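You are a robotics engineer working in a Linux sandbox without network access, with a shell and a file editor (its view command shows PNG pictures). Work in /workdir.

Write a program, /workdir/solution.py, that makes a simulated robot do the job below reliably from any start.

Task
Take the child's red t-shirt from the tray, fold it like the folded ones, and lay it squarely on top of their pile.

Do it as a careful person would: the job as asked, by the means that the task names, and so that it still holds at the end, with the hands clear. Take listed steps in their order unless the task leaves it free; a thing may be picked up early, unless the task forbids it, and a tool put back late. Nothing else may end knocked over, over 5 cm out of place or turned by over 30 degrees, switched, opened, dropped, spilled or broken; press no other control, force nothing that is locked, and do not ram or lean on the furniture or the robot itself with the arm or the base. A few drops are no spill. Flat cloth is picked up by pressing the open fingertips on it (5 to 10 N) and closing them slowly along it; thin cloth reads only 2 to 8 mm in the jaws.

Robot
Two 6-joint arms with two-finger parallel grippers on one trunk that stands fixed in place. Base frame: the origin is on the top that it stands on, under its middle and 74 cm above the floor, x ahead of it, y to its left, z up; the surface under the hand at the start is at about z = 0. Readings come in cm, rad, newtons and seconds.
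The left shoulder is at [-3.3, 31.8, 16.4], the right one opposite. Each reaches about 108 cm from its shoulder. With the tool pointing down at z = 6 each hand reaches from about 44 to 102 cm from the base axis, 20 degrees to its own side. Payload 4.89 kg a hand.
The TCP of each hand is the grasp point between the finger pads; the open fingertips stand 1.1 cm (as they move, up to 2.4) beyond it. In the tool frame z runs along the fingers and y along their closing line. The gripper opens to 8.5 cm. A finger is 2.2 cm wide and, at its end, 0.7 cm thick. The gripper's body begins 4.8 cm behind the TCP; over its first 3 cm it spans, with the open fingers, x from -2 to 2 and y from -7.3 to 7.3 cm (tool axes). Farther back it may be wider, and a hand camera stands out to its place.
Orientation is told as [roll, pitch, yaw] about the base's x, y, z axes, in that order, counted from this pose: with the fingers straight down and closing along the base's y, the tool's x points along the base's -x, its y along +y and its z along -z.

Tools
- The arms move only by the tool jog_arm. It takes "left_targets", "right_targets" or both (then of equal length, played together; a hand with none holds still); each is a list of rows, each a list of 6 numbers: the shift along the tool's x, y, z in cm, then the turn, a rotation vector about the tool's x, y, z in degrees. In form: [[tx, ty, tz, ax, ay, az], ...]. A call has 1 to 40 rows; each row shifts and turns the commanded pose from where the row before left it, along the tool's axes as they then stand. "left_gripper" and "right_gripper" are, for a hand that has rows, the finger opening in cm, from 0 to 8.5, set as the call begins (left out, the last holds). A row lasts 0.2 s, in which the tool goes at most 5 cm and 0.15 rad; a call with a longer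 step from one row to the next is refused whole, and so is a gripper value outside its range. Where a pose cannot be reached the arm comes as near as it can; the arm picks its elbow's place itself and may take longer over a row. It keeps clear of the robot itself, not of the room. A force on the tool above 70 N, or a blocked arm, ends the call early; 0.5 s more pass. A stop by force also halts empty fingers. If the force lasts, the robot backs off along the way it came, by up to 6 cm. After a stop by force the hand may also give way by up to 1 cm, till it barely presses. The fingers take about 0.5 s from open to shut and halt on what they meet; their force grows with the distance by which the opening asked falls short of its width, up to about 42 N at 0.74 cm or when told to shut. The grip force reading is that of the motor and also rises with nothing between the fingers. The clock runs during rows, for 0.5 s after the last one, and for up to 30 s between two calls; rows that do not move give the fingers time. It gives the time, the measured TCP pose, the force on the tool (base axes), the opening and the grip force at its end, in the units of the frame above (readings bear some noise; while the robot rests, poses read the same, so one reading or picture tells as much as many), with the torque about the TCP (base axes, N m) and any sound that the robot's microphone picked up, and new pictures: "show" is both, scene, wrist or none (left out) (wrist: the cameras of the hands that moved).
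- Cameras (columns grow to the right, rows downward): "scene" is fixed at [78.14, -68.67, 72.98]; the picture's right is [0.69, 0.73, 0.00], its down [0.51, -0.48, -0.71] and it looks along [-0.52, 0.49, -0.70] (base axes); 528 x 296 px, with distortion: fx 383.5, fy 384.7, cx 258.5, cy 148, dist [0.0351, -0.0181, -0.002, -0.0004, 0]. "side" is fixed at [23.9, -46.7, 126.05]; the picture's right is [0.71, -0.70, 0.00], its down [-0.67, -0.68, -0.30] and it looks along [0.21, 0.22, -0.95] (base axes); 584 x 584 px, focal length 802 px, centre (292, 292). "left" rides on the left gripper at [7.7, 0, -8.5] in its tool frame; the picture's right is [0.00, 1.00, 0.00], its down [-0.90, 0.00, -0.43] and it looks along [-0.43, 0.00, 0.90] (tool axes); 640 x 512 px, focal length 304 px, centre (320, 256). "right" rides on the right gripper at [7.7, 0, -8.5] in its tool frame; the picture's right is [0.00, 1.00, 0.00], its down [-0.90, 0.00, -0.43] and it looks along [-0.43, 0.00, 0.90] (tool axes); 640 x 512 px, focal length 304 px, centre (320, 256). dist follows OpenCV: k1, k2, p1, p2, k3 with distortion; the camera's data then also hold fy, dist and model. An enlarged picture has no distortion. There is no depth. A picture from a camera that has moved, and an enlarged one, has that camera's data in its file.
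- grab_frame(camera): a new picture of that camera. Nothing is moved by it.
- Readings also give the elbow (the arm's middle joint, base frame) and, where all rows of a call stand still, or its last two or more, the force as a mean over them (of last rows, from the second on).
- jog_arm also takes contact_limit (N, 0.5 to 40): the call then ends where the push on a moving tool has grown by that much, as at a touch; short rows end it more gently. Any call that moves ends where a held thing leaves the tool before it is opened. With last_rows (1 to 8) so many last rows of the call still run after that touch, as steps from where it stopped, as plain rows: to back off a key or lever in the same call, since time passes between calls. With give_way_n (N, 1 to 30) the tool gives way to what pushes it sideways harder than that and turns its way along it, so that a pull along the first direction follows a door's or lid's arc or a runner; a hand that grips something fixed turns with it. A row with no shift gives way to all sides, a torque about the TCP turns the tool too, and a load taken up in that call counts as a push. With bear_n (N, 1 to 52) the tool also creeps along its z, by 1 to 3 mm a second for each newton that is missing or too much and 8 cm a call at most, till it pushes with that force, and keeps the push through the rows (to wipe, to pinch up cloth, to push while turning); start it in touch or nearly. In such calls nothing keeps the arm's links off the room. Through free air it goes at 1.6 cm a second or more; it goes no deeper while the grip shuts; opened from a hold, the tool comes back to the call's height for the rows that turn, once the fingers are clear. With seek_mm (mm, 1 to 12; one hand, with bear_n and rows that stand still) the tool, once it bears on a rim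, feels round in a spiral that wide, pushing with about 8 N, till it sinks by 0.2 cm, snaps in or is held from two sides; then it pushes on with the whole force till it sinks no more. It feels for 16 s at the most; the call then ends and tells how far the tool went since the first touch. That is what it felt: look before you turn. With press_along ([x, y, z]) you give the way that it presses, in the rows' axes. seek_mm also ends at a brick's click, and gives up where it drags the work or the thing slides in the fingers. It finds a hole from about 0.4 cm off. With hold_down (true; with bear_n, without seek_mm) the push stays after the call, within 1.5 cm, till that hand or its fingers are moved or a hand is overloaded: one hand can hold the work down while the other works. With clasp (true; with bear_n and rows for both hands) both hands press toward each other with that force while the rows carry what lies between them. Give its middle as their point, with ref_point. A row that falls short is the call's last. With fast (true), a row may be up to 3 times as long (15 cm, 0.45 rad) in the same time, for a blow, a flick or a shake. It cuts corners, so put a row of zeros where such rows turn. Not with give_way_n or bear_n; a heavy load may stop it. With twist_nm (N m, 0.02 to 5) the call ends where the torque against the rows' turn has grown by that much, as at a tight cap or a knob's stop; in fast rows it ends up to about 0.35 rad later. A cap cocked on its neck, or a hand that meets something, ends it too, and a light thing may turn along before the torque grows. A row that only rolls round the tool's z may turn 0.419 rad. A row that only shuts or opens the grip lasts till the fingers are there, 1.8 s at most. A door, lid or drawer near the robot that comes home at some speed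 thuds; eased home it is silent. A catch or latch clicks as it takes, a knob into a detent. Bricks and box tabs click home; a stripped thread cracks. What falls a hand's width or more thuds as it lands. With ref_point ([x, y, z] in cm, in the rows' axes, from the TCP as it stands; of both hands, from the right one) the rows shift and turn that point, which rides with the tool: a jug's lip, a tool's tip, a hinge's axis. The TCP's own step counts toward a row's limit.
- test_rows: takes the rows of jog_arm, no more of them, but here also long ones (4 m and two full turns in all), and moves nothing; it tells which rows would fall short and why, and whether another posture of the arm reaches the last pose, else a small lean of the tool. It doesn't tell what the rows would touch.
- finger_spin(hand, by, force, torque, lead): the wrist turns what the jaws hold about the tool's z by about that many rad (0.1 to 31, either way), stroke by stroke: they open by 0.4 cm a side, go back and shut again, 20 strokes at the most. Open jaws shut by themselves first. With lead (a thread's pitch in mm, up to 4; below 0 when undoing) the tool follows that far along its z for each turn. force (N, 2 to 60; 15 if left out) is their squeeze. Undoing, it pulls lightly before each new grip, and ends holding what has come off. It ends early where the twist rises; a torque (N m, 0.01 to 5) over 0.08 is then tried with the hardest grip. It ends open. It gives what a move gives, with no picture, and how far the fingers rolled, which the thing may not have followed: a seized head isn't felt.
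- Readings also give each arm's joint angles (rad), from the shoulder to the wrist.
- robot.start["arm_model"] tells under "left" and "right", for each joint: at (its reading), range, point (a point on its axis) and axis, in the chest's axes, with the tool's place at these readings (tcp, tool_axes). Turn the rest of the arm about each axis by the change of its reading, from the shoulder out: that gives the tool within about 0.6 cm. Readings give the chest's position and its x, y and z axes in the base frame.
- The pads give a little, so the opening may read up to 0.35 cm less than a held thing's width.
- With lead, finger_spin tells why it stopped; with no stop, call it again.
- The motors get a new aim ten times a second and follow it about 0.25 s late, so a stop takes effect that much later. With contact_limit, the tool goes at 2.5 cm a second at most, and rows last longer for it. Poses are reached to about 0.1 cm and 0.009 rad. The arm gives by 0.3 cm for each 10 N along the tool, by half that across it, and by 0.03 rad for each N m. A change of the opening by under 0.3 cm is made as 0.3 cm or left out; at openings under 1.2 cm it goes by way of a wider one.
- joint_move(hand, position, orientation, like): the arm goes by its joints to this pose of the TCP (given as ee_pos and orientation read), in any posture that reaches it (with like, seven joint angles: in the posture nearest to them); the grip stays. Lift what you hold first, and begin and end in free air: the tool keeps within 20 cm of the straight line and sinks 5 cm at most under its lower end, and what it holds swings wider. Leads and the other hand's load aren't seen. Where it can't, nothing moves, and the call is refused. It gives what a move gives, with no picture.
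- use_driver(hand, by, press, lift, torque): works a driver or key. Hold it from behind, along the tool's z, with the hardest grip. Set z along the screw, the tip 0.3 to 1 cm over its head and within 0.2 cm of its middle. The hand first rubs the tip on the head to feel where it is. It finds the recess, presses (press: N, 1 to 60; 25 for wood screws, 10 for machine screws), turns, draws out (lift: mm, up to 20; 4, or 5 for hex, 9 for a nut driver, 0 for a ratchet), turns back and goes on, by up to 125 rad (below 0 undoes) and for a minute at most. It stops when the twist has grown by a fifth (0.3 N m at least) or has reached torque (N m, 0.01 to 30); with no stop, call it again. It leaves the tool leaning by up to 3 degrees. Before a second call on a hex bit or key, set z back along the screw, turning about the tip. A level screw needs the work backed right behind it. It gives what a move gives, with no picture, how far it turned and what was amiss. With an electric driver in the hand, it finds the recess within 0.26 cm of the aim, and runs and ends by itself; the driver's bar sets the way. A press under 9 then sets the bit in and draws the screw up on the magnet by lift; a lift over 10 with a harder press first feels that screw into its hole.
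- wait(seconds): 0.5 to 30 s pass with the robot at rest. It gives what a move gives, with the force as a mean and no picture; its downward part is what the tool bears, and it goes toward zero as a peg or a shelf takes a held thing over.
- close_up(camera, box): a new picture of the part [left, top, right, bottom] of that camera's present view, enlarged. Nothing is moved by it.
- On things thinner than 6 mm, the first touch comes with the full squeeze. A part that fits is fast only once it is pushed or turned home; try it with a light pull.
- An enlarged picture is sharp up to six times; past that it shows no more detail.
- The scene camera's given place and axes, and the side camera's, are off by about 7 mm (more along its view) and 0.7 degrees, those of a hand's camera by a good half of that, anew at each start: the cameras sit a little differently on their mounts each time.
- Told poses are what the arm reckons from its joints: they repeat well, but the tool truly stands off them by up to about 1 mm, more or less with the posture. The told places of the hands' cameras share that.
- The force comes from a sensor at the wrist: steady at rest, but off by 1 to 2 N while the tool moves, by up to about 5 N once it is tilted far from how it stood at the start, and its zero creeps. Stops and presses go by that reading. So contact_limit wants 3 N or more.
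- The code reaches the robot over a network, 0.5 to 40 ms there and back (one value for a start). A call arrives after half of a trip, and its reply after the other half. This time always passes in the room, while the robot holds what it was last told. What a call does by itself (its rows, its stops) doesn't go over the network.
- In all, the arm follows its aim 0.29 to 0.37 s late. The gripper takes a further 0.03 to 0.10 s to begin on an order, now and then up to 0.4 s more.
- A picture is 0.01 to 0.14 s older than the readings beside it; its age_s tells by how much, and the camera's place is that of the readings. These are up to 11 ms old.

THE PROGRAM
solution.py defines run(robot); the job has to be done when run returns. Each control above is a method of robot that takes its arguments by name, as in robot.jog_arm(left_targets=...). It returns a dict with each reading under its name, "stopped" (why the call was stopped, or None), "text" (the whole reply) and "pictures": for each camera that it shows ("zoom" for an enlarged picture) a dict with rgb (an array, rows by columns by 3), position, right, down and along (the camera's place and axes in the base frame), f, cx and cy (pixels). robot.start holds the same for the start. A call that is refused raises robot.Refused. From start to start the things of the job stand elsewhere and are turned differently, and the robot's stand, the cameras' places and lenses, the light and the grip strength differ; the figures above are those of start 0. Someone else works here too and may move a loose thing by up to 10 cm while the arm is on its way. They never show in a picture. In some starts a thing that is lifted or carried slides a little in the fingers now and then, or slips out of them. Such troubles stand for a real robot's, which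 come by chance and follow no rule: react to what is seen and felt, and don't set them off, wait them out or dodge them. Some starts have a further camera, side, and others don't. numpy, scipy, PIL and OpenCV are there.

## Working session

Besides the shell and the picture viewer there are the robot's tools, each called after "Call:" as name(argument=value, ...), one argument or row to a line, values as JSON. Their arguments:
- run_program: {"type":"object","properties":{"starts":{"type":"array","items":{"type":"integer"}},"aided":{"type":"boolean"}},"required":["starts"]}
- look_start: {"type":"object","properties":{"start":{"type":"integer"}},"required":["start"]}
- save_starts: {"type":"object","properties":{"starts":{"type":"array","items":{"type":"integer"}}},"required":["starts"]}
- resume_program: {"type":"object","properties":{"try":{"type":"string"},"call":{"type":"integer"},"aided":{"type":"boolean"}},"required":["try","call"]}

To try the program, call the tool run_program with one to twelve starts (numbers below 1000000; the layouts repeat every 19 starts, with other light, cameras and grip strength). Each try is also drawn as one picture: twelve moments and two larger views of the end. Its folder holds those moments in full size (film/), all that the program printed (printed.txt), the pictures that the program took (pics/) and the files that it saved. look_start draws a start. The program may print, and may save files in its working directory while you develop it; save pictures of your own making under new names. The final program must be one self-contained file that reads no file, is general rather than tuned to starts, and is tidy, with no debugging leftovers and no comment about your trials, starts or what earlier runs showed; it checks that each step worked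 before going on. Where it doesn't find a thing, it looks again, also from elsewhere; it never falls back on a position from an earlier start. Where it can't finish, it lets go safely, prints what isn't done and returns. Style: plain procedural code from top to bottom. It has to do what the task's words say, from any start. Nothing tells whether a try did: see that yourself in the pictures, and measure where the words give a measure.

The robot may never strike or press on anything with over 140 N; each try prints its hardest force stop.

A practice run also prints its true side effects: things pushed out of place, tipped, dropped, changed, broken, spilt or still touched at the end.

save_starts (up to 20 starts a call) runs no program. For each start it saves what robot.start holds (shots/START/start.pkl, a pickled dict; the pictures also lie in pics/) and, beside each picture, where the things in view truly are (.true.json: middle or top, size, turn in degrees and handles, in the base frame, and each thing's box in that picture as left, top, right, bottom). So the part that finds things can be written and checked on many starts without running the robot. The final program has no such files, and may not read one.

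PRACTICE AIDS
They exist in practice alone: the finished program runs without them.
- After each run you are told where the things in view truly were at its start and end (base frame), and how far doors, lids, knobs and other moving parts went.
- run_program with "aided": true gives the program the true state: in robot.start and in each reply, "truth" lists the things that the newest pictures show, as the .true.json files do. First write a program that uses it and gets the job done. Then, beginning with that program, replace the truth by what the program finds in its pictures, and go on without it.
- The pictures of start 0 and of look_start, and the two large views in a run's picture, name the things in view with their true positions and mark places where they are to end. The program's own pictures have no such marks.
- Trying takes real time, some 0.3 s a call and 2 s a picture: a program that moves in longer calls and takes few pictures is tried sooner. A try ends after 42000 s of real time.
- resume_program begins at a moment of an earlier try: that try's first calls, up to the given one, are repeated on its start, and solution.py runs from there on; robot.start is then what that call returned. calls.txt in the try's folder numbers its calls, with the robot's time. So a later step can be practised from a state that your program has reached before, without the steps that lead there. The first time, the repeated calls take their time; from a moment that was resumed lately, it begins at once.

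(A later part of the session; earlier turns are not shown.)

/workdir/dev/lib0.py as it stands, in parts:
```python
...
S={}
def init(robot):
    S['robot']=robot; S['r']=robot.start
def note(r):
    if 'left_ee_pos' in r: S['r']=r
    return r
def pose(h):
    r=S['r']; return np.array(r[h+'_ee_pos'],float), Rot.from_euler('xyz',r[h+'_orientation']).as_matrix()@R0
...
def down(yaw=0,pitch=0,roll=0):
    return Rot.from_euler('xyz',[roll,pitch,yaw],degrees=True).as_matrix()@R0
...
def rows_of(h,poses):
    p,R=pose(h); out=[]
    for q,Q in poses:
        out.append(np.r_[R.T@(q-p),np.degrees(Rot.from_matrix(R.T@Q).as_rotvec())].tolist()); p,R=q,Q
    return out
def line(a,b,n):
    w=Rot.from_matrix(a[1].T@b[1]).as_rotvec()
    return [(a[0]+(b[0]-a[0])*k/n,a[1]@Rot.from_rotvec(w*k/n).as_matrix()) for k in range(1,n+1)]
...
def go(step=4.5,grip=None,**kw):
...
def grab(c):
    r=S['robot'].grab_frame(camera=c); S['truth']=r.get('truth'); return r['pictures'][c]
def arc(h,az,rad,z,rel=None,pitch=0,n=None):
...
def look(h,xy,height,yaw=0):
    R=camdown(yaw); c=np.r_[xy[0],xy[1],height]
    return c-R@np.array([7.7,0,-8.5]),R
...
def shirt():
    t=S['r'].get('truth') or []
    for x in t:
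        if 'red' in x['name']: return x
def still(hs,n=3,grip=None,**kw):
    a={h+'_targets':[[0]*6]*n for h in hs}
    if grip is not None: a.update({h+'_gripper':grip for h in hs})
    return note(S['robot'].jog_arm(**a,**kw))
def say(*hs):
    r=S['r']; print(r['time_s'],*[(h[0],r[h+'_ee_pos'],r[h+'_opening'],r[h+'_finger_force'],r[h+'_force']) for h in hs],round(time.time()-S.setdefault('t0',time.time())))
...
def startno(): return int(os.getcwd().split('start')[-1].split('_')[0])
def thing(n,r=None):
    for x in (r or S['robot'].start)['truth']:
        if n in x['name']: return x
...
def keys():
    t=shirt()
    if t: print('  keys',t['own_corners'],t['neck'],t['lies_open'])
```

View /tmp/m.png

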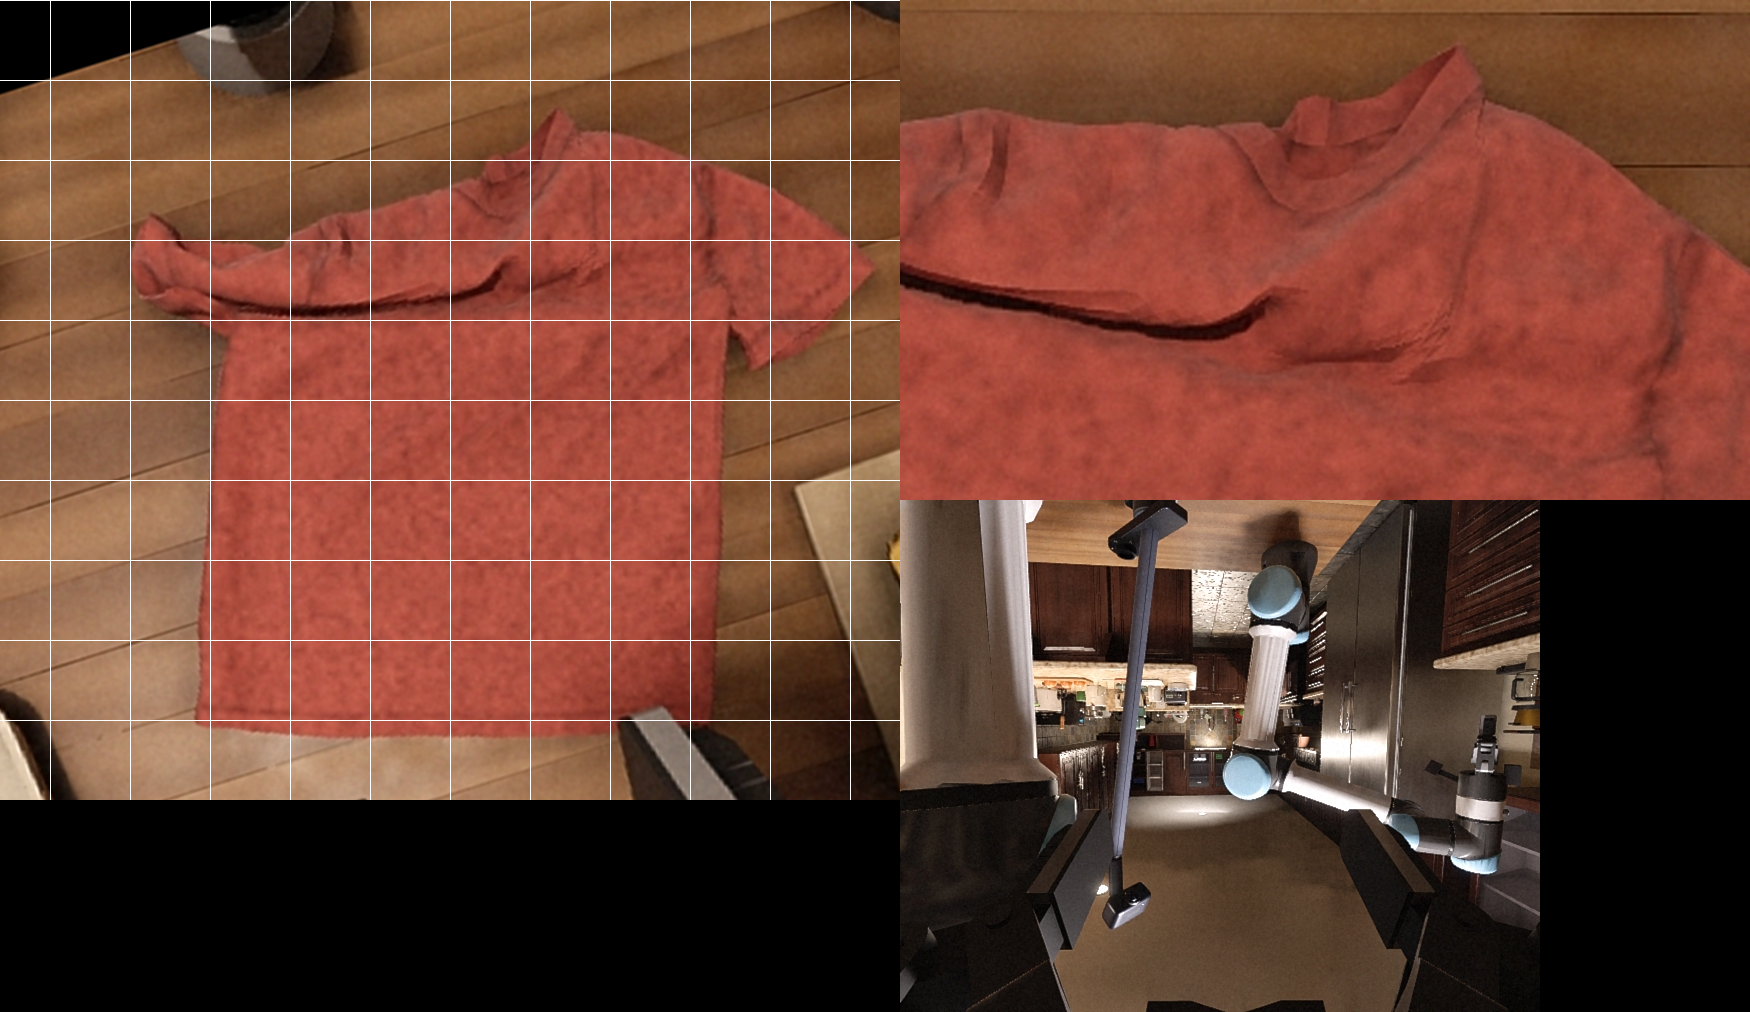

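```bash
cd /workdir; cat > dev/kin.py <<'E'
import numpy as np
from scipy.spatial.transform import Rotation as Rot
R0=np.diag([-1.,1,-1]); UP=np.array([0,0,1.])
SIGN={'left':-1,'right':1}
BASE={'left':np.array([6,42,16.4]),'right':np.array([6,-42,16.4])}
L1,L2,LAT,L3,L4=42.5,39.2,13.35,10.0,24.2
def wrap(a): return (a+np.pi)%(2*np.pi)-np.pi
def fk(h,q):
    q=np.asarray(q,float); s=SIGN[h]; q0,q1,_,q3,q4,q5,q6=[q[...,i,None] for i in range(7)]
    ph=s*q0; u=np.concatenate([np.cos(ph),np.sin(ph),0*ph],-1); n=s*np.cross(UP,u)
    el=BASE[h]+L1*(np.sin(q1)*u+np.cos(q1)*UP); w1=el+L2*(np.sin(q1+q3)*u+np.cos(q1+q3)*UP)
    th=q1+q3-q4; e=np.cos(th)*u-np.sin(th)*UP; d0=-np.cos(th)*UP-np.sin(th)*u
    d=np.sin(q5)*d0+np.cos(q5)*n; w2=w1+LAT*n; w3=w2+L3*e
    x=-e*np.cos(q6)+s*np.cross(d,-e)*np.sin(q6)
    return dict(u=u,n=n,el=el,w1=w1,w2=w2,w3=w3,e=e,p=w3+L4*d,R=np.stack([x,np.cross(d,x),d],-1))
def ik(h,p,R,flip=1):
    s=SIGN[h]; p=np.asarray(p,float); d=R[...,2]; w=p-L4*d-BASE[h]
    rho=np.hypot(w[...,0],w[...,1])
    with np.errstate(invalid='ignore'):
        ph=wrap(np.arctan2(w[...,1],w[...,0])-s*np.arcsin(LAT/rho))
        u=np.stack([np.cos(ph),np.sin(ph),0*ph],-1); n=s*np.cross(UP,u)
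        q5=flip*np.arccos(np.clip((d*n).sum(-1),-1,1)); d0=(d-np.cos(q5)[...,None]*n)/np.sin(q5)[...,None]
        th=np.arctan2(-(d0*u).sum(-1),-d0[...,2]); e=np.cos(th)[...,None]*u-np.sin(th)[...,None]*UP
        r=(w*u).sum(-1)-L3*np.cos(th); z=w[...,2]+L3*np.sin(th)
        q3=np.arccos((r*r+z*z-L1*L1-L2*L2)/(2*L1*L2))
        q1=np.arctan2(r,z)-np.arctan2(L2*np.sin(q3),L1+L2*np.cos(q3))
        q4=wrap(q1+q3-th-1.8)+1.8
        x=R[...,0]; q6=s*np.arctan2((np.cross(d,-e)*x).sum(-1),(-e*x).sum(-1))
    return np.stack([s*ph,q1,0*q1,q3,q4,q5,q6],-1)
LO=np.array([-2.967,-1.658,-1,.035,-1.152,-2.967,-3.054]); HI=np.array([2.967,1.955,1,2.862,4.765,2.967,3.054])
E
cat > /tmp/o.py <<'E'
import sys; sys.path.insert(0,'dev')
from kin import *
import pickle,json
for s in (0,3,12):
    d=pickle.load(open(f'shots/{s}/start.pkl','rb'))
    for h in SIGN:
        f=fk(h,d['arm_model'][h]['at']); R=Rot.from_euler('xyz',d[h+'_orientation']).as_matrix()@R0
        print((f['p']-d[h+'_ee_pos']).round(2),abs(f['R']-R).max().round(3),(ik(h,d[h+'_ee_pos'],R)-d[h+'_joint angles']).round(3))
q=[-1.121, 0.175, 0.0, 1.063, 0.81, 1.67, -0.225]; f=fk('left',q); print(f['p'],Rot.from_matrix(f['R']@R0.T).as_euler('xyz',degrees=True),ik('left',f['p'],f['R']))
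def hit(f,pts):
    p=json.load(open(f))
    for u,v in pts:
        r=np.array(p['along'])+np.array(p['right'])*(u-p['cx'])/p['f']+np.array(p['down'])*(v-p['cy'])/p['f']
        print((p['position']-r*p['position'][1]/r[1]).round(1),end=' ')
    print()
hit('runs/006_start2/pics/004_left.json',[(250,35),(238,170),(217,355),(228,405),(220,45),(280,15)])
hit('runs/006_start2/pics/006_left.json',[(219,2),(214,238),(225,289)])
E
python3 /tmp/o.py
cat > solution.py <<'E'
import sys; sys.path.insert(0,'/workdir/dev')
from lib0 import *
import kin
def run(robot):
    init(robot); n=startno(); rng=np.random.default_rng(n); out=[]
    go(left=((45,42,40),down(0)),right=((45,-42,40),down(0)))
    h,o=('right','left') if n in (2,21,40) else ('left','right'); s=kin.SIGN[h]; b=kin.BASE[h]*[1,1,0]
    go(**{o:arc(o,s*90,45,40,rel=0)})
    go(**{h:arc(h,0,33,30,rel=0)})
    def P(az,rad,z,rel=0,pitch=0,roll=0): return (b+[rad*np.cos(np.radians(az)),s*rad*np.sin(np.radians(az)),z],down(s*(az+rel),pitch,roll))
    def test(w,tag):
        t=robot.test_rows(**{h+'_targets':rows_of(h,w)})['text']; out.append((h,tag,w,t))
    for i in range(330):
        rad=rng.uniform(16,34); z=rng.uniform(1,50)*rng.choice([.2,1]); rel=rng.uniform(-150,150)
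        pi,ro=(0,0) if i%2 else rng.uniform(-45,45,2)
        a=(0,40,z,rel,pi,ro); c=(0,rad-6,z,rel,pi,ro)
        test([P(0,40,z,rel/2),P(*a)]+[P(0,r,z,rel,pi,ro) for r in np.arange(38,12,-1)],'in')
    for phase in (0,1):
        if phase: go(**{h:arc(h,s*150,30,30,rel=0)})
        for i in range(300):
            rad=rng.uniform(30,88); z=rng.uniform(1,55)*rng.choice([.2,1]); rel=rng.uniform(-150,150)
            pi,ro=(0,0) if i%2 else rng.uniform(-40,40,2)
            a0,sg=(150,-1) if phase else (65,1)
            pre=[P(150,40,30,rel/2)] if phase else [P(30,40,30,rel/2)]
            test(pre+[P(a0+sg*k*1.6,rad,z,rel,pi,ro) for k in range(36)],'mast')
    pickle.dump(out,open('probe.pkl','wb')); say()
E
```

```text
[ 0.02  0.02 -0.  ] 0.001 [ 0.001  0.001  0.    -0.     0.    -0.     0.001]
[-0.04 -0.08 -0.  ] 0.001 [ 0.001 -0.    -0.    -0.001  0.    -0.001  0.001]
[-0.01  0.05  0.  ] 0.0 [ 0.002  0.001  0.    -0.001 -0.    -0.     0.002]
[ 0.   -0.06  0.01] 0.001 [ 0.001  0.     0.    -0.    -0.    -0.002  0.001]
[0.05 0.02 0.  ] 0.001 [ 0.002 -0.     0.     0.    -0.001  0.001  0.002]
[-0.05 -0.07  0.01] 0.001 [ 0.003  0.002 -0.    -0.    -0.    -0.     0.003]
[34.79933785 76.4577738  44.99764254] [-0.30154224 25.13128312 50.03355887] [-1.121  0.175  0.     1.063  0.81   1.67  -0.225]
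[-0.6  0.   9.7] [-5.4  0.  34.1] [-15.7   0.   76.6] [-11.6   0.   87.7] [-10.7   0.    7.9] [7.7 0.  9.7] 
[-6.4  0.  31.7] [-14.4   0.   75.2] [-11.5   0.   87.6] 
```

Call:
run_program(
  starts=[2,21,59,78],
)

```text
start 2: the program ran to its end; ended at 20 s after 934 calls; force stops 0; side effects: none; picture: runs/007_start2/film.png
truly, at the start (base frame, cm): small red t-shirt middle [35.9, -2.0, 3.9], its own corners (two of the hem, then the upper outer ends) [[39.2, 1.2, 0.7], [35.5, -0.7, 0.5], [27.9, 1.0, 0.5], [43.6, -9.0, 0.5]], the middle of its top edge [32.4, -6.4, 1.1], 21% lying open; wash tray middle [36.0, -2.8, 1.6], turned 127.0 degrees
truly, at the end (base frame, cm): small red t-shirt middle [35.9, -2.0, 3.9], its own corners (two of the hem, then the upper outer ends) [[39.2, 1.2, 0.7], [35.5, -0.7, 0.5], [27.9, 1.0, 0.5], [43.6, -9.0, 0.5]], the middle of its top edge [32.4, -6.4, 1.1], 21% lying open
17.8 0

start 21: the program ran to its end; ended at 21 s after 934 calls; force stops 0; side effects: none; picture: runs/007_start21/film.png
truly, at the start (base frame, cm): small red t-shirt middle [35.9, -2.0, 3.9], its own corners (two of the hem, then the upper outer ends) [[39.2, 1.2, 0.7], [35.5, -0.7, 0.5], [27.9, 1.0, 0.5], [43.6, -9.0, 0.5]], the middle of its top edge [32.4, -6.4, 1.1], 21% lying open; wash tray middle [36.0, -2.8, 1.6], turned 127.0 degrees
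truly, at the end (base frame, cm): small red t-shirt middle [35.9, -2.0, 3.9], its own corners (two of the hem, then the upper outer ends) [[39.2, 1.2, 0.7], [35.5, -0.7, 0.5], [27.9, 1.0, 0.5], [43.6, -9.0, 0.5]], the middle of its top edge [32.4, -6.4, 1.1], 21% lying open
18.6 0

start 59: the program ran to its end; ended at 25 s after 934 calls; force stops 0; side effects: none; picture: runs/007_start59/film.png
truly, at the start (base frame, cm): small red t-shirt middle [35.9, -2.0, 3.9], its own corners (two of the hem, then the upper outer ends) [[39.2, 1.2, 0.7], [35.5, -0.7, 0.5], [27.9, 1.0, 0.5], [43.6, -9.0, 0.5]], the middle of its top edge [32.4, -6.4, 1.1], 21% lying open; wash tray middle [36.0, -2.8, 1.6], turned 127.0 degrees
truly, at the end (base frame, cm): small red t-shirt middle [35.9, -2.0, 3.9], its own corners (two of the hem, then the upper outer ends) [[39.2, 1.2, 0.7], [35.5, -0.7, 0.5], [27.9, 1.0, 0.5], [43.6, -9.0, 0.5]], the middle of its top edge [32.4, -6.4, 1.1], 21% lying open; folded t-shirt middle [-17.6, 49.4, 3.9], turned 134.0 degrees; folded t-shirt middle [-18.2, 50.2, 1.8], turned 131.0 degrees; linen board middle [-17.8, 49.8, 0.4], turned 133.0 degrees
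21.9 0

start 78: the program ran to its end; ended at 40 s after 934 calls; force stops 0; side effects: none; picture: runs/007_start78/film.png
truly, at the start (base frame, cm): small red t-shirt middle [35.9, -2.0, 3.9], its own corners (two of the hem, then the upper outer ends) [[39.2, 1.2, 0.7], [35.5, -0.7, 0.5], [27.9, 1.0, 0.5], [43.6, -9.0, 0.5]], the middle of its top edge [32.4, -6.4, 1.1], 21% lying open; wash tray middle [36.0, -2.8, 1.6], turned 127.0 degrees
truly, at the end (base frame, cm): small red t-shirt middle [35.9, -2.0, 3.9], its own corners (two of the hem, then the upper outer ends) [[39.2, 1.2, 0.7], [35.5, -0.7, 0.5], [27.9, 1.0, 0.5], [43.6, -9.0, 0.5]], the middle of its top edge [32.4, -6.4, 1.1], 21% lying open; folded t-shirt middle [-17.6, 49.4, 3.9], turned 134.0 degrees; folded t-shirt middle [-18.2, 50.2, 1.8], turned 131.0 degrees; linen board middle [-17.8, 49.8, 0.4], turned 133.0 degrees
31.4 0
```

```bash
cd /workdir; cat >> dev/kin.py <<'E'
def seg_dist(P,a,b):
    ab=b-a; t=np.clip(((P-a)*ab).sum(-1)/(ab*ab).sum(-1),0,1)
    return np.linalg.norm(P-a-t[...,None]*ab,axis=-1)
def parts(h,q,opening=8.5):
    f=fk(h,q); n,el,w1,w2,w3,e,p=[f[k] for k in ('n','el','w1','w2','w3','e','p')]; x,y,d=[f['R'][...,i] for i in range(3)]
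    b=BASE[h]+0*n; g=opening/2
    return dict(
     base=(b*[1,1,0],b+2*UP,7.0), shoulder=(b,b+15*n,6.2), upper=(b+13.8*n,el+13.8*n,5.4), elbow=(el+15*n,el,6.0),
     fore=(el+.7*n,w1+.7*n,4.3), w1=(w1-1*n,w2,4.2), w2=(w2-2*e,w3,4.2), w3=(w3-2*d,p-9*d,4.2),
     knuckle=(p-6.5*d-(1+g)*y,p-6.5*d+(1+g)*y,2.4), f1=(p-4*d+(g+.8)*y,p+d+(g+.2)*y,1.2), f2=(p-4*d-(g+.8)*y,p+d-(g+.2)*y,1.2),
     cam=(p-12*d+4*x,p-10*d+8.4*x,2.4))
MAST=dict(pole=(np.array([0,0,8.]),np.array([-15.5,0,80.]),1.8),foot=(np.array([0,0,0.]),np.array([0,0,4.]),5.),clamp=(np.array([-8,0,8.]),np.array([5,0,8.]),3.),head=(np.array([-15,0,80.]),np.array([-11,0,88.]),4.))
def cap_dist(A,B):
    a,b,r=A; c,d,s=B; u=b-a; v=d-c; w=a-c
    uu,vv,uv,uw,vw=[(i*j).sum(-1) for i,j in ((u,u),(v,v),(u,v),(u,w),(v,w))]
    t=np.clip((uv*vw-vv*uw)/np.maximum(uu*vv-uv*uv,1e-9),0,1)
    k=np.clip((uv*t+vw)/vv,0,1); t=np.clip((uv*k-uw)/uu,0,1)
    return np.linalg.norm(w+t[...,None]*u-k[...,None]*v,axis=-1)-r-s
E
cat > /tmp/o.py <<'E'
import sys,re; sys.path.insert(0,'dev')
from kin import *
import pickle,collections
tool=['w3','knuckle','f1','f2','cam']
def dists(h,q):
    P=parts(h,q); o={}
    for a in tool+['w1','w2']:
        for b in ('base','shoulder','upper'): o[a,b]=cap_dist(P[a],P[b])
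    for a in tool[1:]: o[a,'fore']=cap_dist(P[a],P['fore'])
    for a in P:
        for b in MAST: o[a,b]=cap_dist(P[a],MAST[b])
    return o
bad=collections.defaultdict(list); good=collections.defaultdict(list); why=collections.Counter()
for s in (2,21,59,78):
  for h,tag,w,t in pickle.load(open(f'runs/007_start{s}/probe.pkl','rb')):
    m=re.search(r'\(row (\d+): ([^;]*);',t); k=int(m[1])-1 if m else len(w); why[m[2] if m else 'ok']+=1
    q=ik(h,np.array([x[0] for x in w]),np.array([x[1] for x in w])); D=dists(h,q)
    if k>0:
        for key,v in D.items(): good[key].append(np.nanmin(v[:k]))
    if m and 'meet' in m[2] and k>2:
        key=min(D,key=lambda z:D[z][k]); bad[key].append(D[key][k])
print(why)
for key in good:
    if bad[key] or min(good[key])<2: print(key,'free',np.nanpercentile(good[key],[0,1]).round(1),'hit',len(bad[key]),np.nanpercentile(bad[key],[5,50,95,100]).round(1) if bad[key] else '')
E
python3 /tmp/o.py
```

```text
Counter({"the arm would meet the robot's body": 2752, 'the arm would meet the other arm': 342, 'ok': 316, 'joint 3 at its end (1 is at the shoulder)': 172, 'joint 6 at its end (1 is at the shoulder)': 88, "the arm can't take that pose from this posture": 50})
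('w3', 'base') free [4.1 6.7] hit 15 [nan nan nan nan]
('w3', 'shoulder') free [3.  4.5] hit 1 [2.1 2.1 2.1 2.1]
('knuckle', 'base') free [1.9 4.1] hit 3 [1.1 1.6 2.  2.1]
('knuckle', 'shoulder') free [0.5 2.3] hit 73 [0.3 1.5 2.6 3.4]
('f1', 'base') free [0.5 3.2] hit 16 [0.3 1.9 2.5 2.7]
('f1', 'shoulder') free [0.7 3.4] hit 14 [0.2 1.2 2.7 2.9]
('f1', 'upper') free [1.6 4.7] hit 2 [1.3 1.4 1.4 1.4]
('f2', 'base') free [0.5 2.8] hit 26 [1.2 2.2 2.6 2.8]
('f2', 'shoulder') free [0.3 3.4] hit 13 [-0.4  1.6  3.   3.1]
('f2', 'upper') free [1.7 4.9] hit 1 [0.9 0.9 0.9 0.9]
('cam', 'base') free [0.3 3.3] hit 4 [-0.5 -0.4  0.3  0.4]
('cam', 'shoulder') free [-0.5  1. ] hit 114 [-0.4  0.5  1.5  2.4]
('cam', 'upper') free [1.8 2.6] hit 0 
('w1', 'base') free [2.3 2.6] hit 165 [1.7 2.1 2.4 3.4]
('w2', 'shoulder') free [2.2 2.9] hit 20 [1.7 2.1 2.6 2.6]
('w2', 'upper') free [1.9 2.4] hit 189 [1.3 1.8 2.4 2.5]
('knuckle', 'fore') free [3.9 6.9] hit 3 [ 8.5  9.4 10.1 10.1]
('cam', 'fore') free [-0.4  3.8] hit 28 [ 1.1  9.8 15.4 15.9]
('upper', 'pole') free [0.1 1.3] hit 10 [5.2 7.9 9.3 9.6]
('elbow', 'pole') free [-0.8  0.2] hit 659 [-1.   1.7  9.9 17.2]
('fore', 'pole') free [-1.  -0.3] hit 587 [-1.6 -0.3  2.6  3.4]
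('fore', 'clamp') free [1.7 9.2] hit 0 
('fore', 'head') free [1.3 6.2] hit 0 
('w1', 'pole') free [-1.7 -0.1] hit 231 [-0.3  0.7  2.2  2.7]
('w1', 'foot') free [ 1.8 10.2] hit 0 
('w1', 'clamp') free [-2.4  7.7] hit 1 [0.4 0.4 0.4 0.4]
('w1', 'head') free [-3.1  3.3] hit 9 [-1.2 -0.3  2.2  2.4]
('w2', 'pole') free [-1.7 -0.6] hit 215 [-2.1 -0.9  0.2  8.8]
('w2', 'foot') free [ 0.7 10.3] hit 0 
('w2', 'clamp') free [-3.2  7.9] hit 6 [-2.9  3.7  7.7  7.8]
('w2', 'head') free [-3.2  3.2] hit 6 [-4.  -3.3 -1.6 -1.1]
('w3', 'pole') free [-1.2 -0. ] hit 106 [-1.7 -0.5  0.8  1.6]
('w3', 'foot') free [0.2 2.5] hit 0 
('w3', 'clamp') free [-4.8 -1.1] hit 15 [-5.1 -3.4 -1.3 -1.3]
('w3', 'head') free [-2.   3.4] hit 8 [-2.8 -1.5 -0.6 -0.3]
('knuckle', 'pole') free [-1.3  0.1] hit 81 [-1.4 -0.5  0.3  0.4]
('knuckle', 'foot') free [-0.2  0.8] hit 11 [-0.5  0.1  0.8  1. ]
('knuckle', 'clamp') free [-4.9 -2.5] hit 95 [-4.4 -2.5 -0.1  1.1]
('f1', 'pole') free [-0.7  1.1] hit 10 [-1.7 -0.7 -0.2 -0. ]
('f1', 'foot') free [-1.6  0.1] hit 28 [-1.6 -0.8  0.1  0.2]
('f1', 'clamp') free [-3.8 -1.7] hit 59 [-3.6 -2.1 -0.6  0.7]
('f2', 'pole') free [-0.7  1.1] hit 12 [-1.7 -0.8  0.   0.6]
('f2', 'foot') free [-1.9  0.1] hit 19 [-1.5 -0.5  0.2  1.2]
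('f2', 'clamp') free [-4.1 -2.1] hit 59 [-4.  -2.4 -0.5 -0.1]
('cam', 'pole') free [-1.6 -0.6] hit 75 [-2.2 -1.4 -0.5 -0.2]
('cam', 'foot') free [-1.1  2.6] hit 2 [-1.5 -1.1 -0.7 -0.7]
('cam', 'clamp') free [-4.6  0.8] hit 14 [-5.1 -2.1 -0.3  0.8]
numpy/lib/_nanfunctions_impl.py:1406: RuntimeWarning: All-NaN slice encountered
  return _nanquantile_unchecked(
```

```bash
cd /workdir; cat > /tmp/o.py <<'E'
import sys,re; sys.path.insert(0,'dev')
from kin import *
import pickle,collections,warnings; warnings.simplefilter('ignore')
from scipy.optimize import least_squares
X0=dict(rb=7.,hb=2.,rs=6.2,ls=15.,ru=5.4,re=6.,le=15.,le0=0.,rf=4.3,r1=4.2,l1=1.,r2=4.2,l2=2.,r3=4.2,l3=2.,rk=2.4,rfi=1.2,rc=2.4,cx=8.4,cz=10.,px0=0.,px1=-15.5,rp=1.8,rfo=5.,c0=-8.,c1=5.,cz_=8.,rcl=2.,own=2.2,lat=13.8)
def dists(h,q,x):
    f=fk(h,q); n,el,w1,w2,w3,e,p=[f[k] for k in ('n','el','w1','w2','w3','e','p')]; X,y,d=[f['R'][...,i] for i in range(3)]
    b=BASE[h]+0*n; g=4.25
    P=dict(base=(b*[1,1,0],b+x['hb']*UP,x['rb']), shoulder=(b,b+x['ls']*n,x['rs']), upper=(b+x['lat']*n,el+x['lat']*n,x['ru']), elbow=(el+x['le']*n,el+x['le0']*n,x['re']),
     fore=(el+.7*n,w1+.7*n,x['rf']), w1=(w1-x['l1']*n,w2,x['r1']), w2=(w2-x['l2']*e,w3,x['r2']), w3=(w3-x['l3']*d,p-9*d,x['r3']),
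     knuckle=(p-6.5*d-(1+g)*y,p-6.5*d+(1+g)*y,x['rk']), f1=(p-4*d+(g+.8)*y,p+d+(g+.2)*y,x['rfi']), f2=(p-4*d-(g+.8)*y,p+d-(g+.2)*y,x['rfi']),
     cam=(p-12*d+4*X,p-x['cz']*d+x['cx']*X,x['rc']))
    A=np.array
    M=dict(pole=(A([x['px0'],0,8.]),A([x['px1'],0,80.]),x['rp']),foot=(A([0,0,0.]),A([0,0,4.]),x['rfo']),clamp=(A([x['c0'],0,x['cz_']]),A([x['c1'],0,x['cz_']]),x['rcl']))
    o={}
    for a in ['w3','knuckle','f1','f2','cam','w1','w2']:
        for b in ('base','shoulder','upper'): o[a,b]=cap_dist(P[a],P[b])-x['own']
    for a in ['knuckle','f1','f2','cam']: o[a,'fore']=cap_dist(P[a],P['fore'])-x['own']
    for a in list(P)[2:]:
        for b in M: o[a,b]=cap_dist(P[a],M[b])
    return o
Q={'left':[],'right':[]}; G={'left':[],'right':[]}
for s in (2,21,59,78):
  for h,tag,w,t in pickle.load(open(f'runs/007_start{s}/probe.pkl','rb')):
    m=re.search(r'\(row (\d+): ([^;]*);',t); k=int(m[1])-1 if m else len(w)
    q=ik(h,np.array([x[0] for x in w]),np.array([x[1] for x in w]))
    if m and 'body' in m[2] and k>2 and np.isfinite(q[k-1:k+1]).all(): Q[h].append((q[k]+q[k-1])/2)
Q={h:np.array(v) for h,v in Q.items()}
def res(v):
    x=dict(zip(X0,v)); return np.r_[np.concatenate([np.min(list(dists(h,Q[h],x).values()),0) for h in Q]),.5*(v-list(X0.values()))]
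r=least_squares(res,np.array(list(X0.values())),loss='soft_l1',f_scale=.5,max_nfev=25); x=dict(zip(X0,r.x))
print({k:round(float(v),1) for k,v in x.items()})
print(np.percentile(res(r.x)[:-len(X0)],[0,1,5,25,50,75,95,99,100]).round(1))
by=collections.defaultdict(list)
for h in Q:
    D=dists(h,Q[h],x); K=list(D); V=np.array(list(D.values()))
    for i in range(len(Q[h])): by[K[V[:,i].argmin()]].append((V[:,i].min(),h,Q[h][i]))
for k,v in by.items():
    if len(v)>8: print(k,len(v),np.percentile([a[0] for a in v],[0,10,50,90,100]).round(1))
al=sorted([(a[0],k,a[1],a[2].round(2).tolist()) for k,v in by.items() for a in v])[::-1]
for a in al[:200:16]: print(a)
E
python3 /tmp/o.py
```

```text
{'rb': 7.6, 'hb': 1.0, 'rs': 6.0, 'ls': 14.1, 'ru': 5.0, 're': 6.1, 'le': 15.7, 'le0': -1.0, 'rf': 4.3, 'r1': 4.6, 'l1': 1.6, 'r2': 4.1, 'l2': 2.4, 'r3': 4.0, 'l3': 2.1, 'rk': 2.4, 'rfi': 0.8, 'rc': 1.7, 'cx': 8.2, 'cz': 10.5, 'px0': 0.3, 'px1': -16.9, 'rp': 1.7, 'rfo': 5.2, 'c0': -6.4, 'c1': 4.7, 'cz_': 8.8, 'rcl': -0.4, 'own': 2.2, 'lat': 13.9}
[-2.2 -1.4 -0.9 -0.4 -0.   0.4  1.9  6.2  9.7]
('elbow', 'pole') 298 [-2.  -0.9 -0.   5.6  9.7]
('knuckle', 'shoulder') 132 [-2.1 -0.6 -0.   0.9  1.8]
('w1', 'base') 392 [-0.6 -0.4  0.   0.4  0.8]
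('cam', 'shoulder') 100 [-1.4 -0.8  0.1  0.6  1. ]
('w2', 'shoulder') 9 [-0.3 -0.2  0.5  0.6  0.9]
('f2', 'shoulder') 13 [-1.8 -1.3  0.2  0.8  0.9]
('w2', 'upper') 11 [-0.7 -0.4  0.1  0.3  0.3]
('f2', 'base') 25 [-1.6 -0.5  0.2  0.7  0.9]
('f1', 'base') 19 [-1.7 -0.8  0.   0.5  0.8]
('f1', 'shoulder') 12 [-1.1 -0.5  0.   0.8  1. ]
('fore', 'pole') 538 [-1.1 -0.8 -0.1  1.9  3.1]
('w2', 'pole') 169 [-1.  -0.6 -0.   0.5  7.9]
('knuckle', 'pole') 108 [-1.2 -0.8 -0.1  0.7  1.4]
('w3', 'pole') 156 [-1.2 -0.6 -0.   1.3  2.1]
('w1', 'pole') 360 [-1.5 -0.9 -0.1  2.   2.9]
('cam', 'pole') 76 [-1.1 -0.5  0.   0.5  0.9]
('f2', 'foot') 66 [-2.2 -1.1 -0.   0.7  1.6]
('f1', 'pole') 10 [-0.8  0.   0.3  0.5  0.7]
('knuckle', 'clamp') 19 [-0.9 -0.7 -0.1  0.3  0.5]
('f1', 'foot') 63 [-1.8 -0.9 -0.   0.5  0.9]
('knuckle', 'foot') 39 [-0.7 -0.2  0.2  0.7  0.8]
('f2', 'pole') 11 [-0.4 -0.2  0.   0.6  1.2]
(np.float64(9.654331520705728), ('elbow', 'pole'), 'right', [1.07, 0.75, 0.0, 1.48, 2.04, 0.98, -2.54])
(np.float64(7.561271820466604), ('elbow', 'pole'), 'right', [1.26, 0.64, 0.0, 1.46, 2.11, 1.57, 0.92])
(np.float64(5.567283722121466), ('elbow', 'pole'), 'right', [1.24, 0.75, 0.0, 1.38, 2.13, 1.57, -1.94])
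(np.float64(2.8332001784971883), ('fore', 'pole'), 'right', [2.05, 0.45, 0.0, 1.8, 2.26, 1.57, -0.16])
(np.float64(2.5669313048147737), ('w1', 'pole'), 'left', [2.07, 0.36, 0.0, 1.81, 2.17, 1.57, 0.57])
(np.float64(2.3965857758448), ('fore', 'pole'), 'right', [2.02, 0.54, 0.0, 1.85, 2.38, 1.57, 0.07])
(np.float64(2.230337415791694), ('w1', 'pole'), 'left', [2.19, 0.33, 0.0, 0.96, 1.29, 1.57, 0.5])
(np.float64(2.0756159950411943), ('w1', 'pole'), 'right', [2.0, 0.53, 0.0, 1.91, 2.9, 1.93, 0.49])
(np.float64(1.969027476473894), ('fore', 'pole'), 'right', [2.0, 0.54, 0.0, 1.88, 2.82, 2.01, 1.46])
(np.float64(1.8803281660451276), ('w1', 'pole'), 'left', [2.06, -0.02, -0.0, 1.42, 1.95, 1.98, 0.24])
(np.float64(1.746114414076039), ('fore', 'pole'), 'left', [2.02, 0.53, 0.0, 1.76, 2.08, 1.6, 1.09])
(np.float64(1.6127265426884538), ('fore', 'pole'), 'right', [2.15, 0.42, 0.0, 0.87, 1.29, 1.57, -0.79])
(np.float64(1.5382143220485747), ('w1', 'pole'), 'right', [1.87, 0.22, 0.0, 2.19, 2.93, 1.5, -2.44])
```

```bash
cd /workdir; cat >> dev/kin.py <<'E'
def parts(h,q,opening=8.5):
    f=fk(h,q); n,el,w1,w2,w3,e,p=[f[k] for k in ('n','el','w1','w2','w3','e','p')]; x,y,d=[f['R'][...,i] for i in range(3)]
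    b=BASE[h]+0*n; g=opening/2
    return dict(
     base=(b*[1,1,0],b+UP,7.6), shoulder=(b,b+14.1*n,6.0), upper=(b+13.9*n,el+13.9*n,5.0), elbow=(el+15.7*n,el-n,6.1),
     fore=(el+.7*n,w1+.7*n,4.3), w1=(w1-1.6*n,w2,4.6), w2=(w2-2.4*e,w3,4.1), w3=(w3-2.1*d,p-9*d,4.0),
     knuckle=(p-6.5*d-(1+g)*y,p-6.5*d+(1+g)*y,2.4), f1=(p-4*d+(g+.8)*y,p+d+(g+.2)*y,.9), f2=(p-4*d-(g+.8)*y,p+d-(g+.2)*y,.9),
     cam=(p-12*d+4*x,p-10.5*d+8.2*x,1.8))
MAST=dict(pole=(np.array([.3,0,8.]),np.array([-17,0,82.]),1.8),foot=(np.array([0,0,0.]),np.array([0,0,5.]),5.4))
def clear(h,q,opening=5):
    P=parts(h,q,opening); o=[]
    for a in ['w3','knuckle','f1','f2','cam','w1','w2']:
        for b in ('base','shoulder','upper'): o.append(cap_dist(P[a],P[b])-2.2)
    for a in list(P)[2:]:
        for b in MAST: o.append(cap_dist(P[a],MAST[b])-1.5)
    o.append(np.minimum(q-LO,HI-q)[...,[0,1,3,4,5]].min(-1)*20)
    return np.nan_to_num(np.min(o,0),nan=-9)
E
cat > /tmp/o.py <<'E'
import sys; sys.path.insert(0,'dev')
from kin import *
import cv2,json,glob
def proj(p,P):
    d=P-np.array(p['position']); x=d@p['right'];y=d@p['down'];z=d@p['along']
    z=np.where(z>1,z,np.nan)
    return x/z*p['f']+p['cx'], y/z*p.get('fy',p['f'])+p['cy']
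N=600;sc=3
def px(x,y): return int((100-y)*sc),int((100-x)*sc)
g=np.arange(200); P=np.stack(np.broadcast_arrays((100.-g)[:,None],(100.-g)[None,:],2.5),-1)
maps={}
for h in SIGN:
  for name,tilts in (('down',[(0,0)]),('tilt',[(a,b) for a in (-25,0,25) for b in (-25,0,25)])):
    ok=np.zeros((200,200),bool)
    az=np.arctan2(P[...,1]-BASE[h][1],P[...,0]-BASE[h][0])
    for a,b in tilts:
        R=Rot.from_euler('xyz',np.stack([0*az+np.radians(a),0*az+np.radians(b),az+np.pi*.5*SIGN[h]],-1).reshape(-1,3)).as_matrix().reshape(200,200,3,3)@R0
        ok|=clear(h,ik(h,P,R))>0
    maps[h,name]=ok
ims=[]
for s in [2,6,14,5,18,15]:
    im=np.zeros((N,N,3),np.uint8)
    xs=100-np.arange(N)/sc
    P=np.stack(np.broadcast_arrays(xs[:,None],xs[None,:],0.),-1)
    best=np.full((N,N),1e9)
    for f in sorted(glob.glob(f'runs/005_start{s}/pics/*.png'))+[f'shots/{s}/pics/000_{c}.png' for c in ('scene','left','right')]:
        if 'runs' in f and '000_' in f: continue
        p=json.load(open(f[:-3]+'json')); u,v=proj(p,P)
        u=np.nan_to_num(u,nan=-1).astype('f4');v=np.nan_to_num(v,nan=-1).astype('f4')
        o=cv2.remap(cv2.imread(f),u,v,1)
        ok=(u>0)&(u<2*p['cx'])&(v>0)&((v<296)|((v<460)&(abs(u-320)<90)&(p['cy']>200)))
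        d=np.linalg.norm(P-p['position'],axis=-1); ok&=d<best; best[ok]=d[ok]
        im[ok]=o[ok]
    for (h,name),m in maps.items():
        cs,_=cv2.findContours(cv2.resize(m.astype('u1'),(N,N),interpolation=0),cv2.RETR_LIST,1)
        cv2.drawContours(im,cs,-1,(0,255,0) if h=='left' else (255,255,0),2 if name=='down' else 1)
    cv2.putText(im,str(s),(5,20),0,.7,(0,255,0),2)
    cv2.rectangle(im,px(95,95),px(56,63),(0,0,255),2);cv2.line(im,px(85,104),px(85,54),(0,0,255),2)
    ims.append(im)
cv2.imwrite(f'/tmp/m.png',np.vstack([np.hstack(ims[i*3:i*3+3]) for i in range(2)]))
E
python3 /tmp/o.py
```

```text
/workdir/dev/kin.py:20: RuntimeWarning: divide by zero encountered in divide
  ph=wrap(np.arctan2(w[...,1],w[...,0])-s*np.arcsin(LAT/rho))
```

View /tmp/m.png

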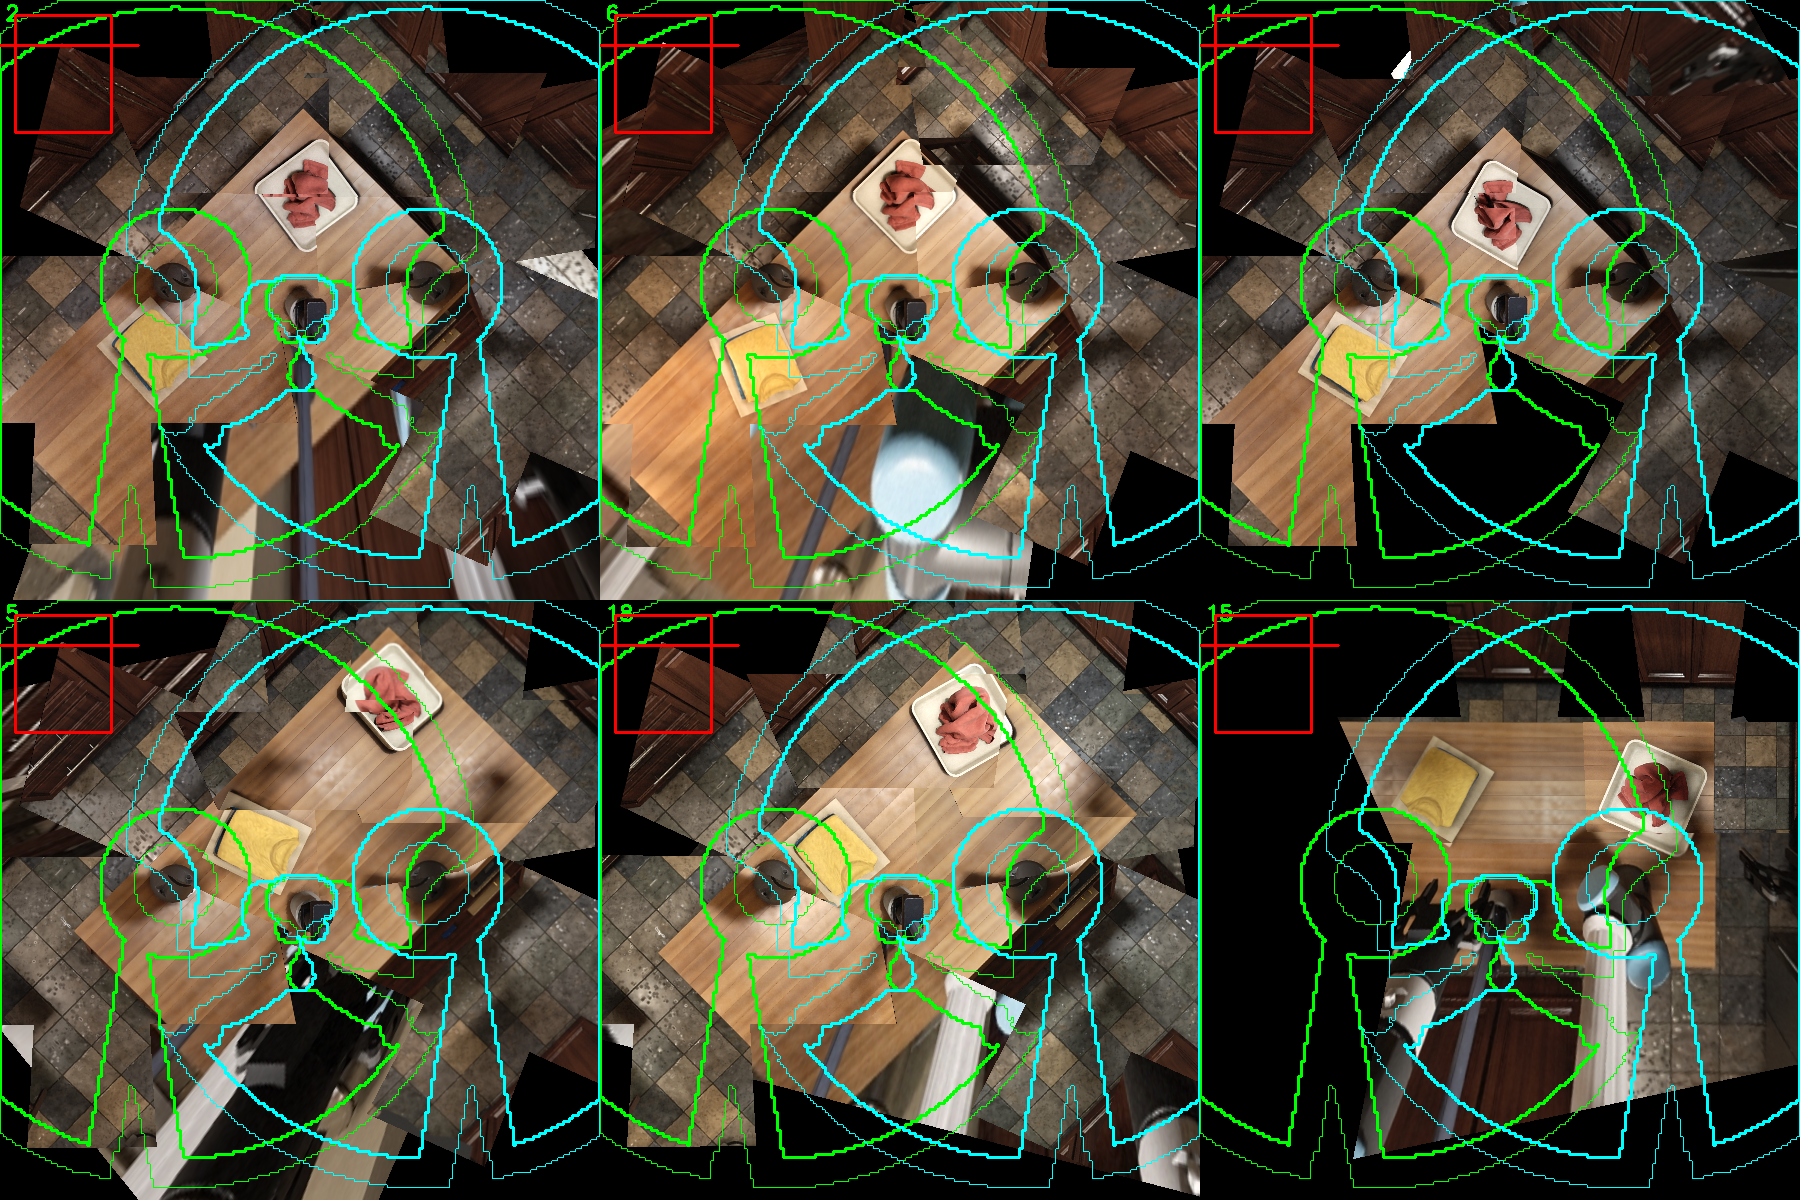

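```bash
cd /workdir
cat >> dev/lib0.py <<'E'
UP=np.array([0,0,1.])
def frame():
    """neck origin, across (towards +y side), down-the-shirt axes from the truth"""
    t=shirt(); c=np.array(t['own_corners']); a,b=sorted(c[:2],key=lambda p:p[1])
    eu=(b-a)*[1,1,0]; eu/=np.linalg.norm(eu); ev=np.cross(UP,eu); m=(a+b)/2*[1,1,0]
    if ev@(m-t['neck'])<0: ev=-ev
    o=m-38.5*ev
    return (lambda u,v,z=0: o+u*eu+v*ev+z*UP),eu,ev
def across(d,near=0):
    """tool down, closing along d, yaw nearest to near"""
    y=np.degrees(np.arctan2(d[1],d[0]))-90
    return down((y-near+90)%180-90+near)
def lean(R,d,deg):
    """fingers point towards d by deg"""
    return Rot.from_rotvec(np.cross(d,UP)/np.linalg.norm(d)*np.radians(deg)).as_matrix()@R
def top(h='left',xy=(42,0),height=52):
    go(**{h:look(h,xy,height)},grip=8.5); keys(); grab(h); say()
def pinch2(opening=4.,force=6,**at):
    hs=list(at)
    go(**{h:[(np.array(p)+[0,0,12],R),(np.array(p)+[0,0,2.8],R)] for h,(p,R) in at.items()},grip=opening,step=4)
    still(hs,2,bear_n=force)
    still(hs,1,0,bear_n=force); say(*hs)
def release(hs,opening=3,up=10,back=0):
    still(hs,1,opening)
    go(**{h:(pose(h)[0]+up*UP-back*pose(h)[1][:,2],None) for h in hs},step=3)
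def spread(w,shake=False,x0=23,x1=53):
    t=thing('tray'); a=t['yaw']-81
    def T(x,y,z=.5): return np.r_[t['centre'][:2],0]+Rot.from_euler('z',a,degrees=True).apply([x-54.5,y+38.9,z])
    go(left=((45,-10,25),down(a+30)),right=((55,-50,25),down(a)))
    pinch2(right=(T(58.5,-47.8),down(a-75))); pinch2(left=(T(48.3,-31.3),down(a+60)))
    go(left=[((42,-15,32),down(60)),((x0+6,w-1,44),down(60)),((x0,w,42),None)],right=[((48,-42,32),down(-60)),((x0+6,1-w,44),down(-60)),((x0,-w,42),None)],step=4); say('left','right'); keys()
    if shake: note(S['robot'].jog_arm(**{h+'_targets':[[0,0,6,0,0,0],[0,0,-6,0,0,0]]*2+[[0]*6] for h in ('left','right')},fast=True)); keys()
    go(left=[((x0,w,34),None),((x1,w,4),None),((x1,min(w,20.5),3.2),None)],right=[((x0,-w,34),None),((x1,-w,4),None),((x1,-min(w,20.5),3.2),None)],step=3); say('left','right'); keys()
    release(['left','right'])
def fold(hs,picks,places,Rs,tilt=35,rise=.45,zend=3.4,opening=4,n=7):
    pinch2(opening,**{h:(p,R) for h,p,R in zip(hs,picks,Rs)}); W={}
    for h,p,q,R in zip(hs,picks,places,Rs):
        d=(q-p)*[1,1,0]; L=np.linalg.norm(d); z0=pose(h)[0][2]; W[h]=[]
        for k in range(1,n+1):
            t=(1-np.cos(np.pi*k/n))/2; Q=lean(R,-d,tilt*k/n)
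            tip=p*[1,1,0]+d*t+UP*(z0-2.4+(zend-z0)*t+rise*L*np.sin(np.pi*k/n))
            W[h].append((tip-2.4*Q[:,2],Q))
    go(**W,step=2.5); say(*hs); release(hs,2.5,5,4)
E
cat > solution.py <<'E'
import sys; sys.path.insert(0,'/workdir/dev')
from lib0 import *
H=['left','right']
def park(): go(right=((38,-40,30),down(0)))
def run(robot):
    init(robot); n=startno(); say()
    spread({9:22.5,47:19}.get(n,21),shake=n==85); park(); top()
    F,eu,ev=frame()
    if n in (9,104):
        Rl,Rr=(across(ev,60),across(ev,-60)) if n==9 else (across(eu),across(eu))
        u,v=(14,38) if n==9 else (15.3,37)
        go(left=(F(u,v,25),Rl),right=(F(-u,v,25),Rr))
        pinch2(left=(F(u,v),Rl),right=(F(-u,v),Rr))
        w=u-.5
        go(left=[((36,w,25),None),((58,w,46),None),((58,w,40),None),((24,w,4),None),((22,w,3),None)],right=[((36,-w,25),None),((58,-w,46),None),((58,-w,40),None),((24,-w,4),None),((22,-w,3),None)],step=3.5); say(*H); keys()
        release(H); park(); top()
    if n in (28,47):
        u,v=(13,5) if n==28 else (9.5,3.5)
        go(left=(F(u,v,25),across(ev,60)),right=(F(-u,v,25),across(ev,-60)))
        pinch2(left=(F(u,v),across(ev,60)),right=(F(-u,v),across(ev,-60)))
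        w=u
        go(left=[((48,w,25),None),((24,w,44),None),((24,w,37),None),((57,w,4),None),((59,w,3),None)],right=[((48,-w,25),None),((24,-w,44),None),((24,-w,37),None),((57,-w,4),None),((59,-w,3),None)],step=3.5); say(*H); keys()
        release(H); park(); top()
    for s in (1,-1):
        F,eu,ev=frame() if s==1 else (F,eu,ev)
        c=np.array(shirt()['own_corners'])[2:]; tip=max(c,key=lambda p:s*p@eu)*[1,1,0]
        pk=tip-s*eu*2+ev*1.0; u=(pk-F(0,0))@eu
        h='left' if s==1 else 'right'; o=H[s==1]
        go(**{o:((40,-s*38,30),down(0))})
        if n in (9,28,66):
            fold([h],[pk],[pk+2*(s*9.2-u)*eu],[across(eu)],rise=.35); top()
            if s==-1: go(left=((40,38,30),down(0)))
            fold([h],[F(s*15.3,36)],[F(s*3.1,36)],[across(eu)])
        elif n in (47,104):
            fold([h],[F(s*15.3,36)],[F(s*3.1,36)],[across(eu)]); top()
            if s==-1: go(left=((40,38,30),down(0)))
            fold([h],[pk],[pk+2*(s*9.2-u)*eu],[across(eu)],rise=.35)
        else:
            fold([h],[F(s*15.3,21)],[F(s*3.1,21)],[across(eu)]); top()
            if s==-1: go(left=((40,38,30),down(0)))
            fold([h],[pk],[pk+2*(s*9.2-u)*eu],[across(eu)],rise=.35)
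        if s==-1: park()
        top()
E
```

```text
(no output)
```

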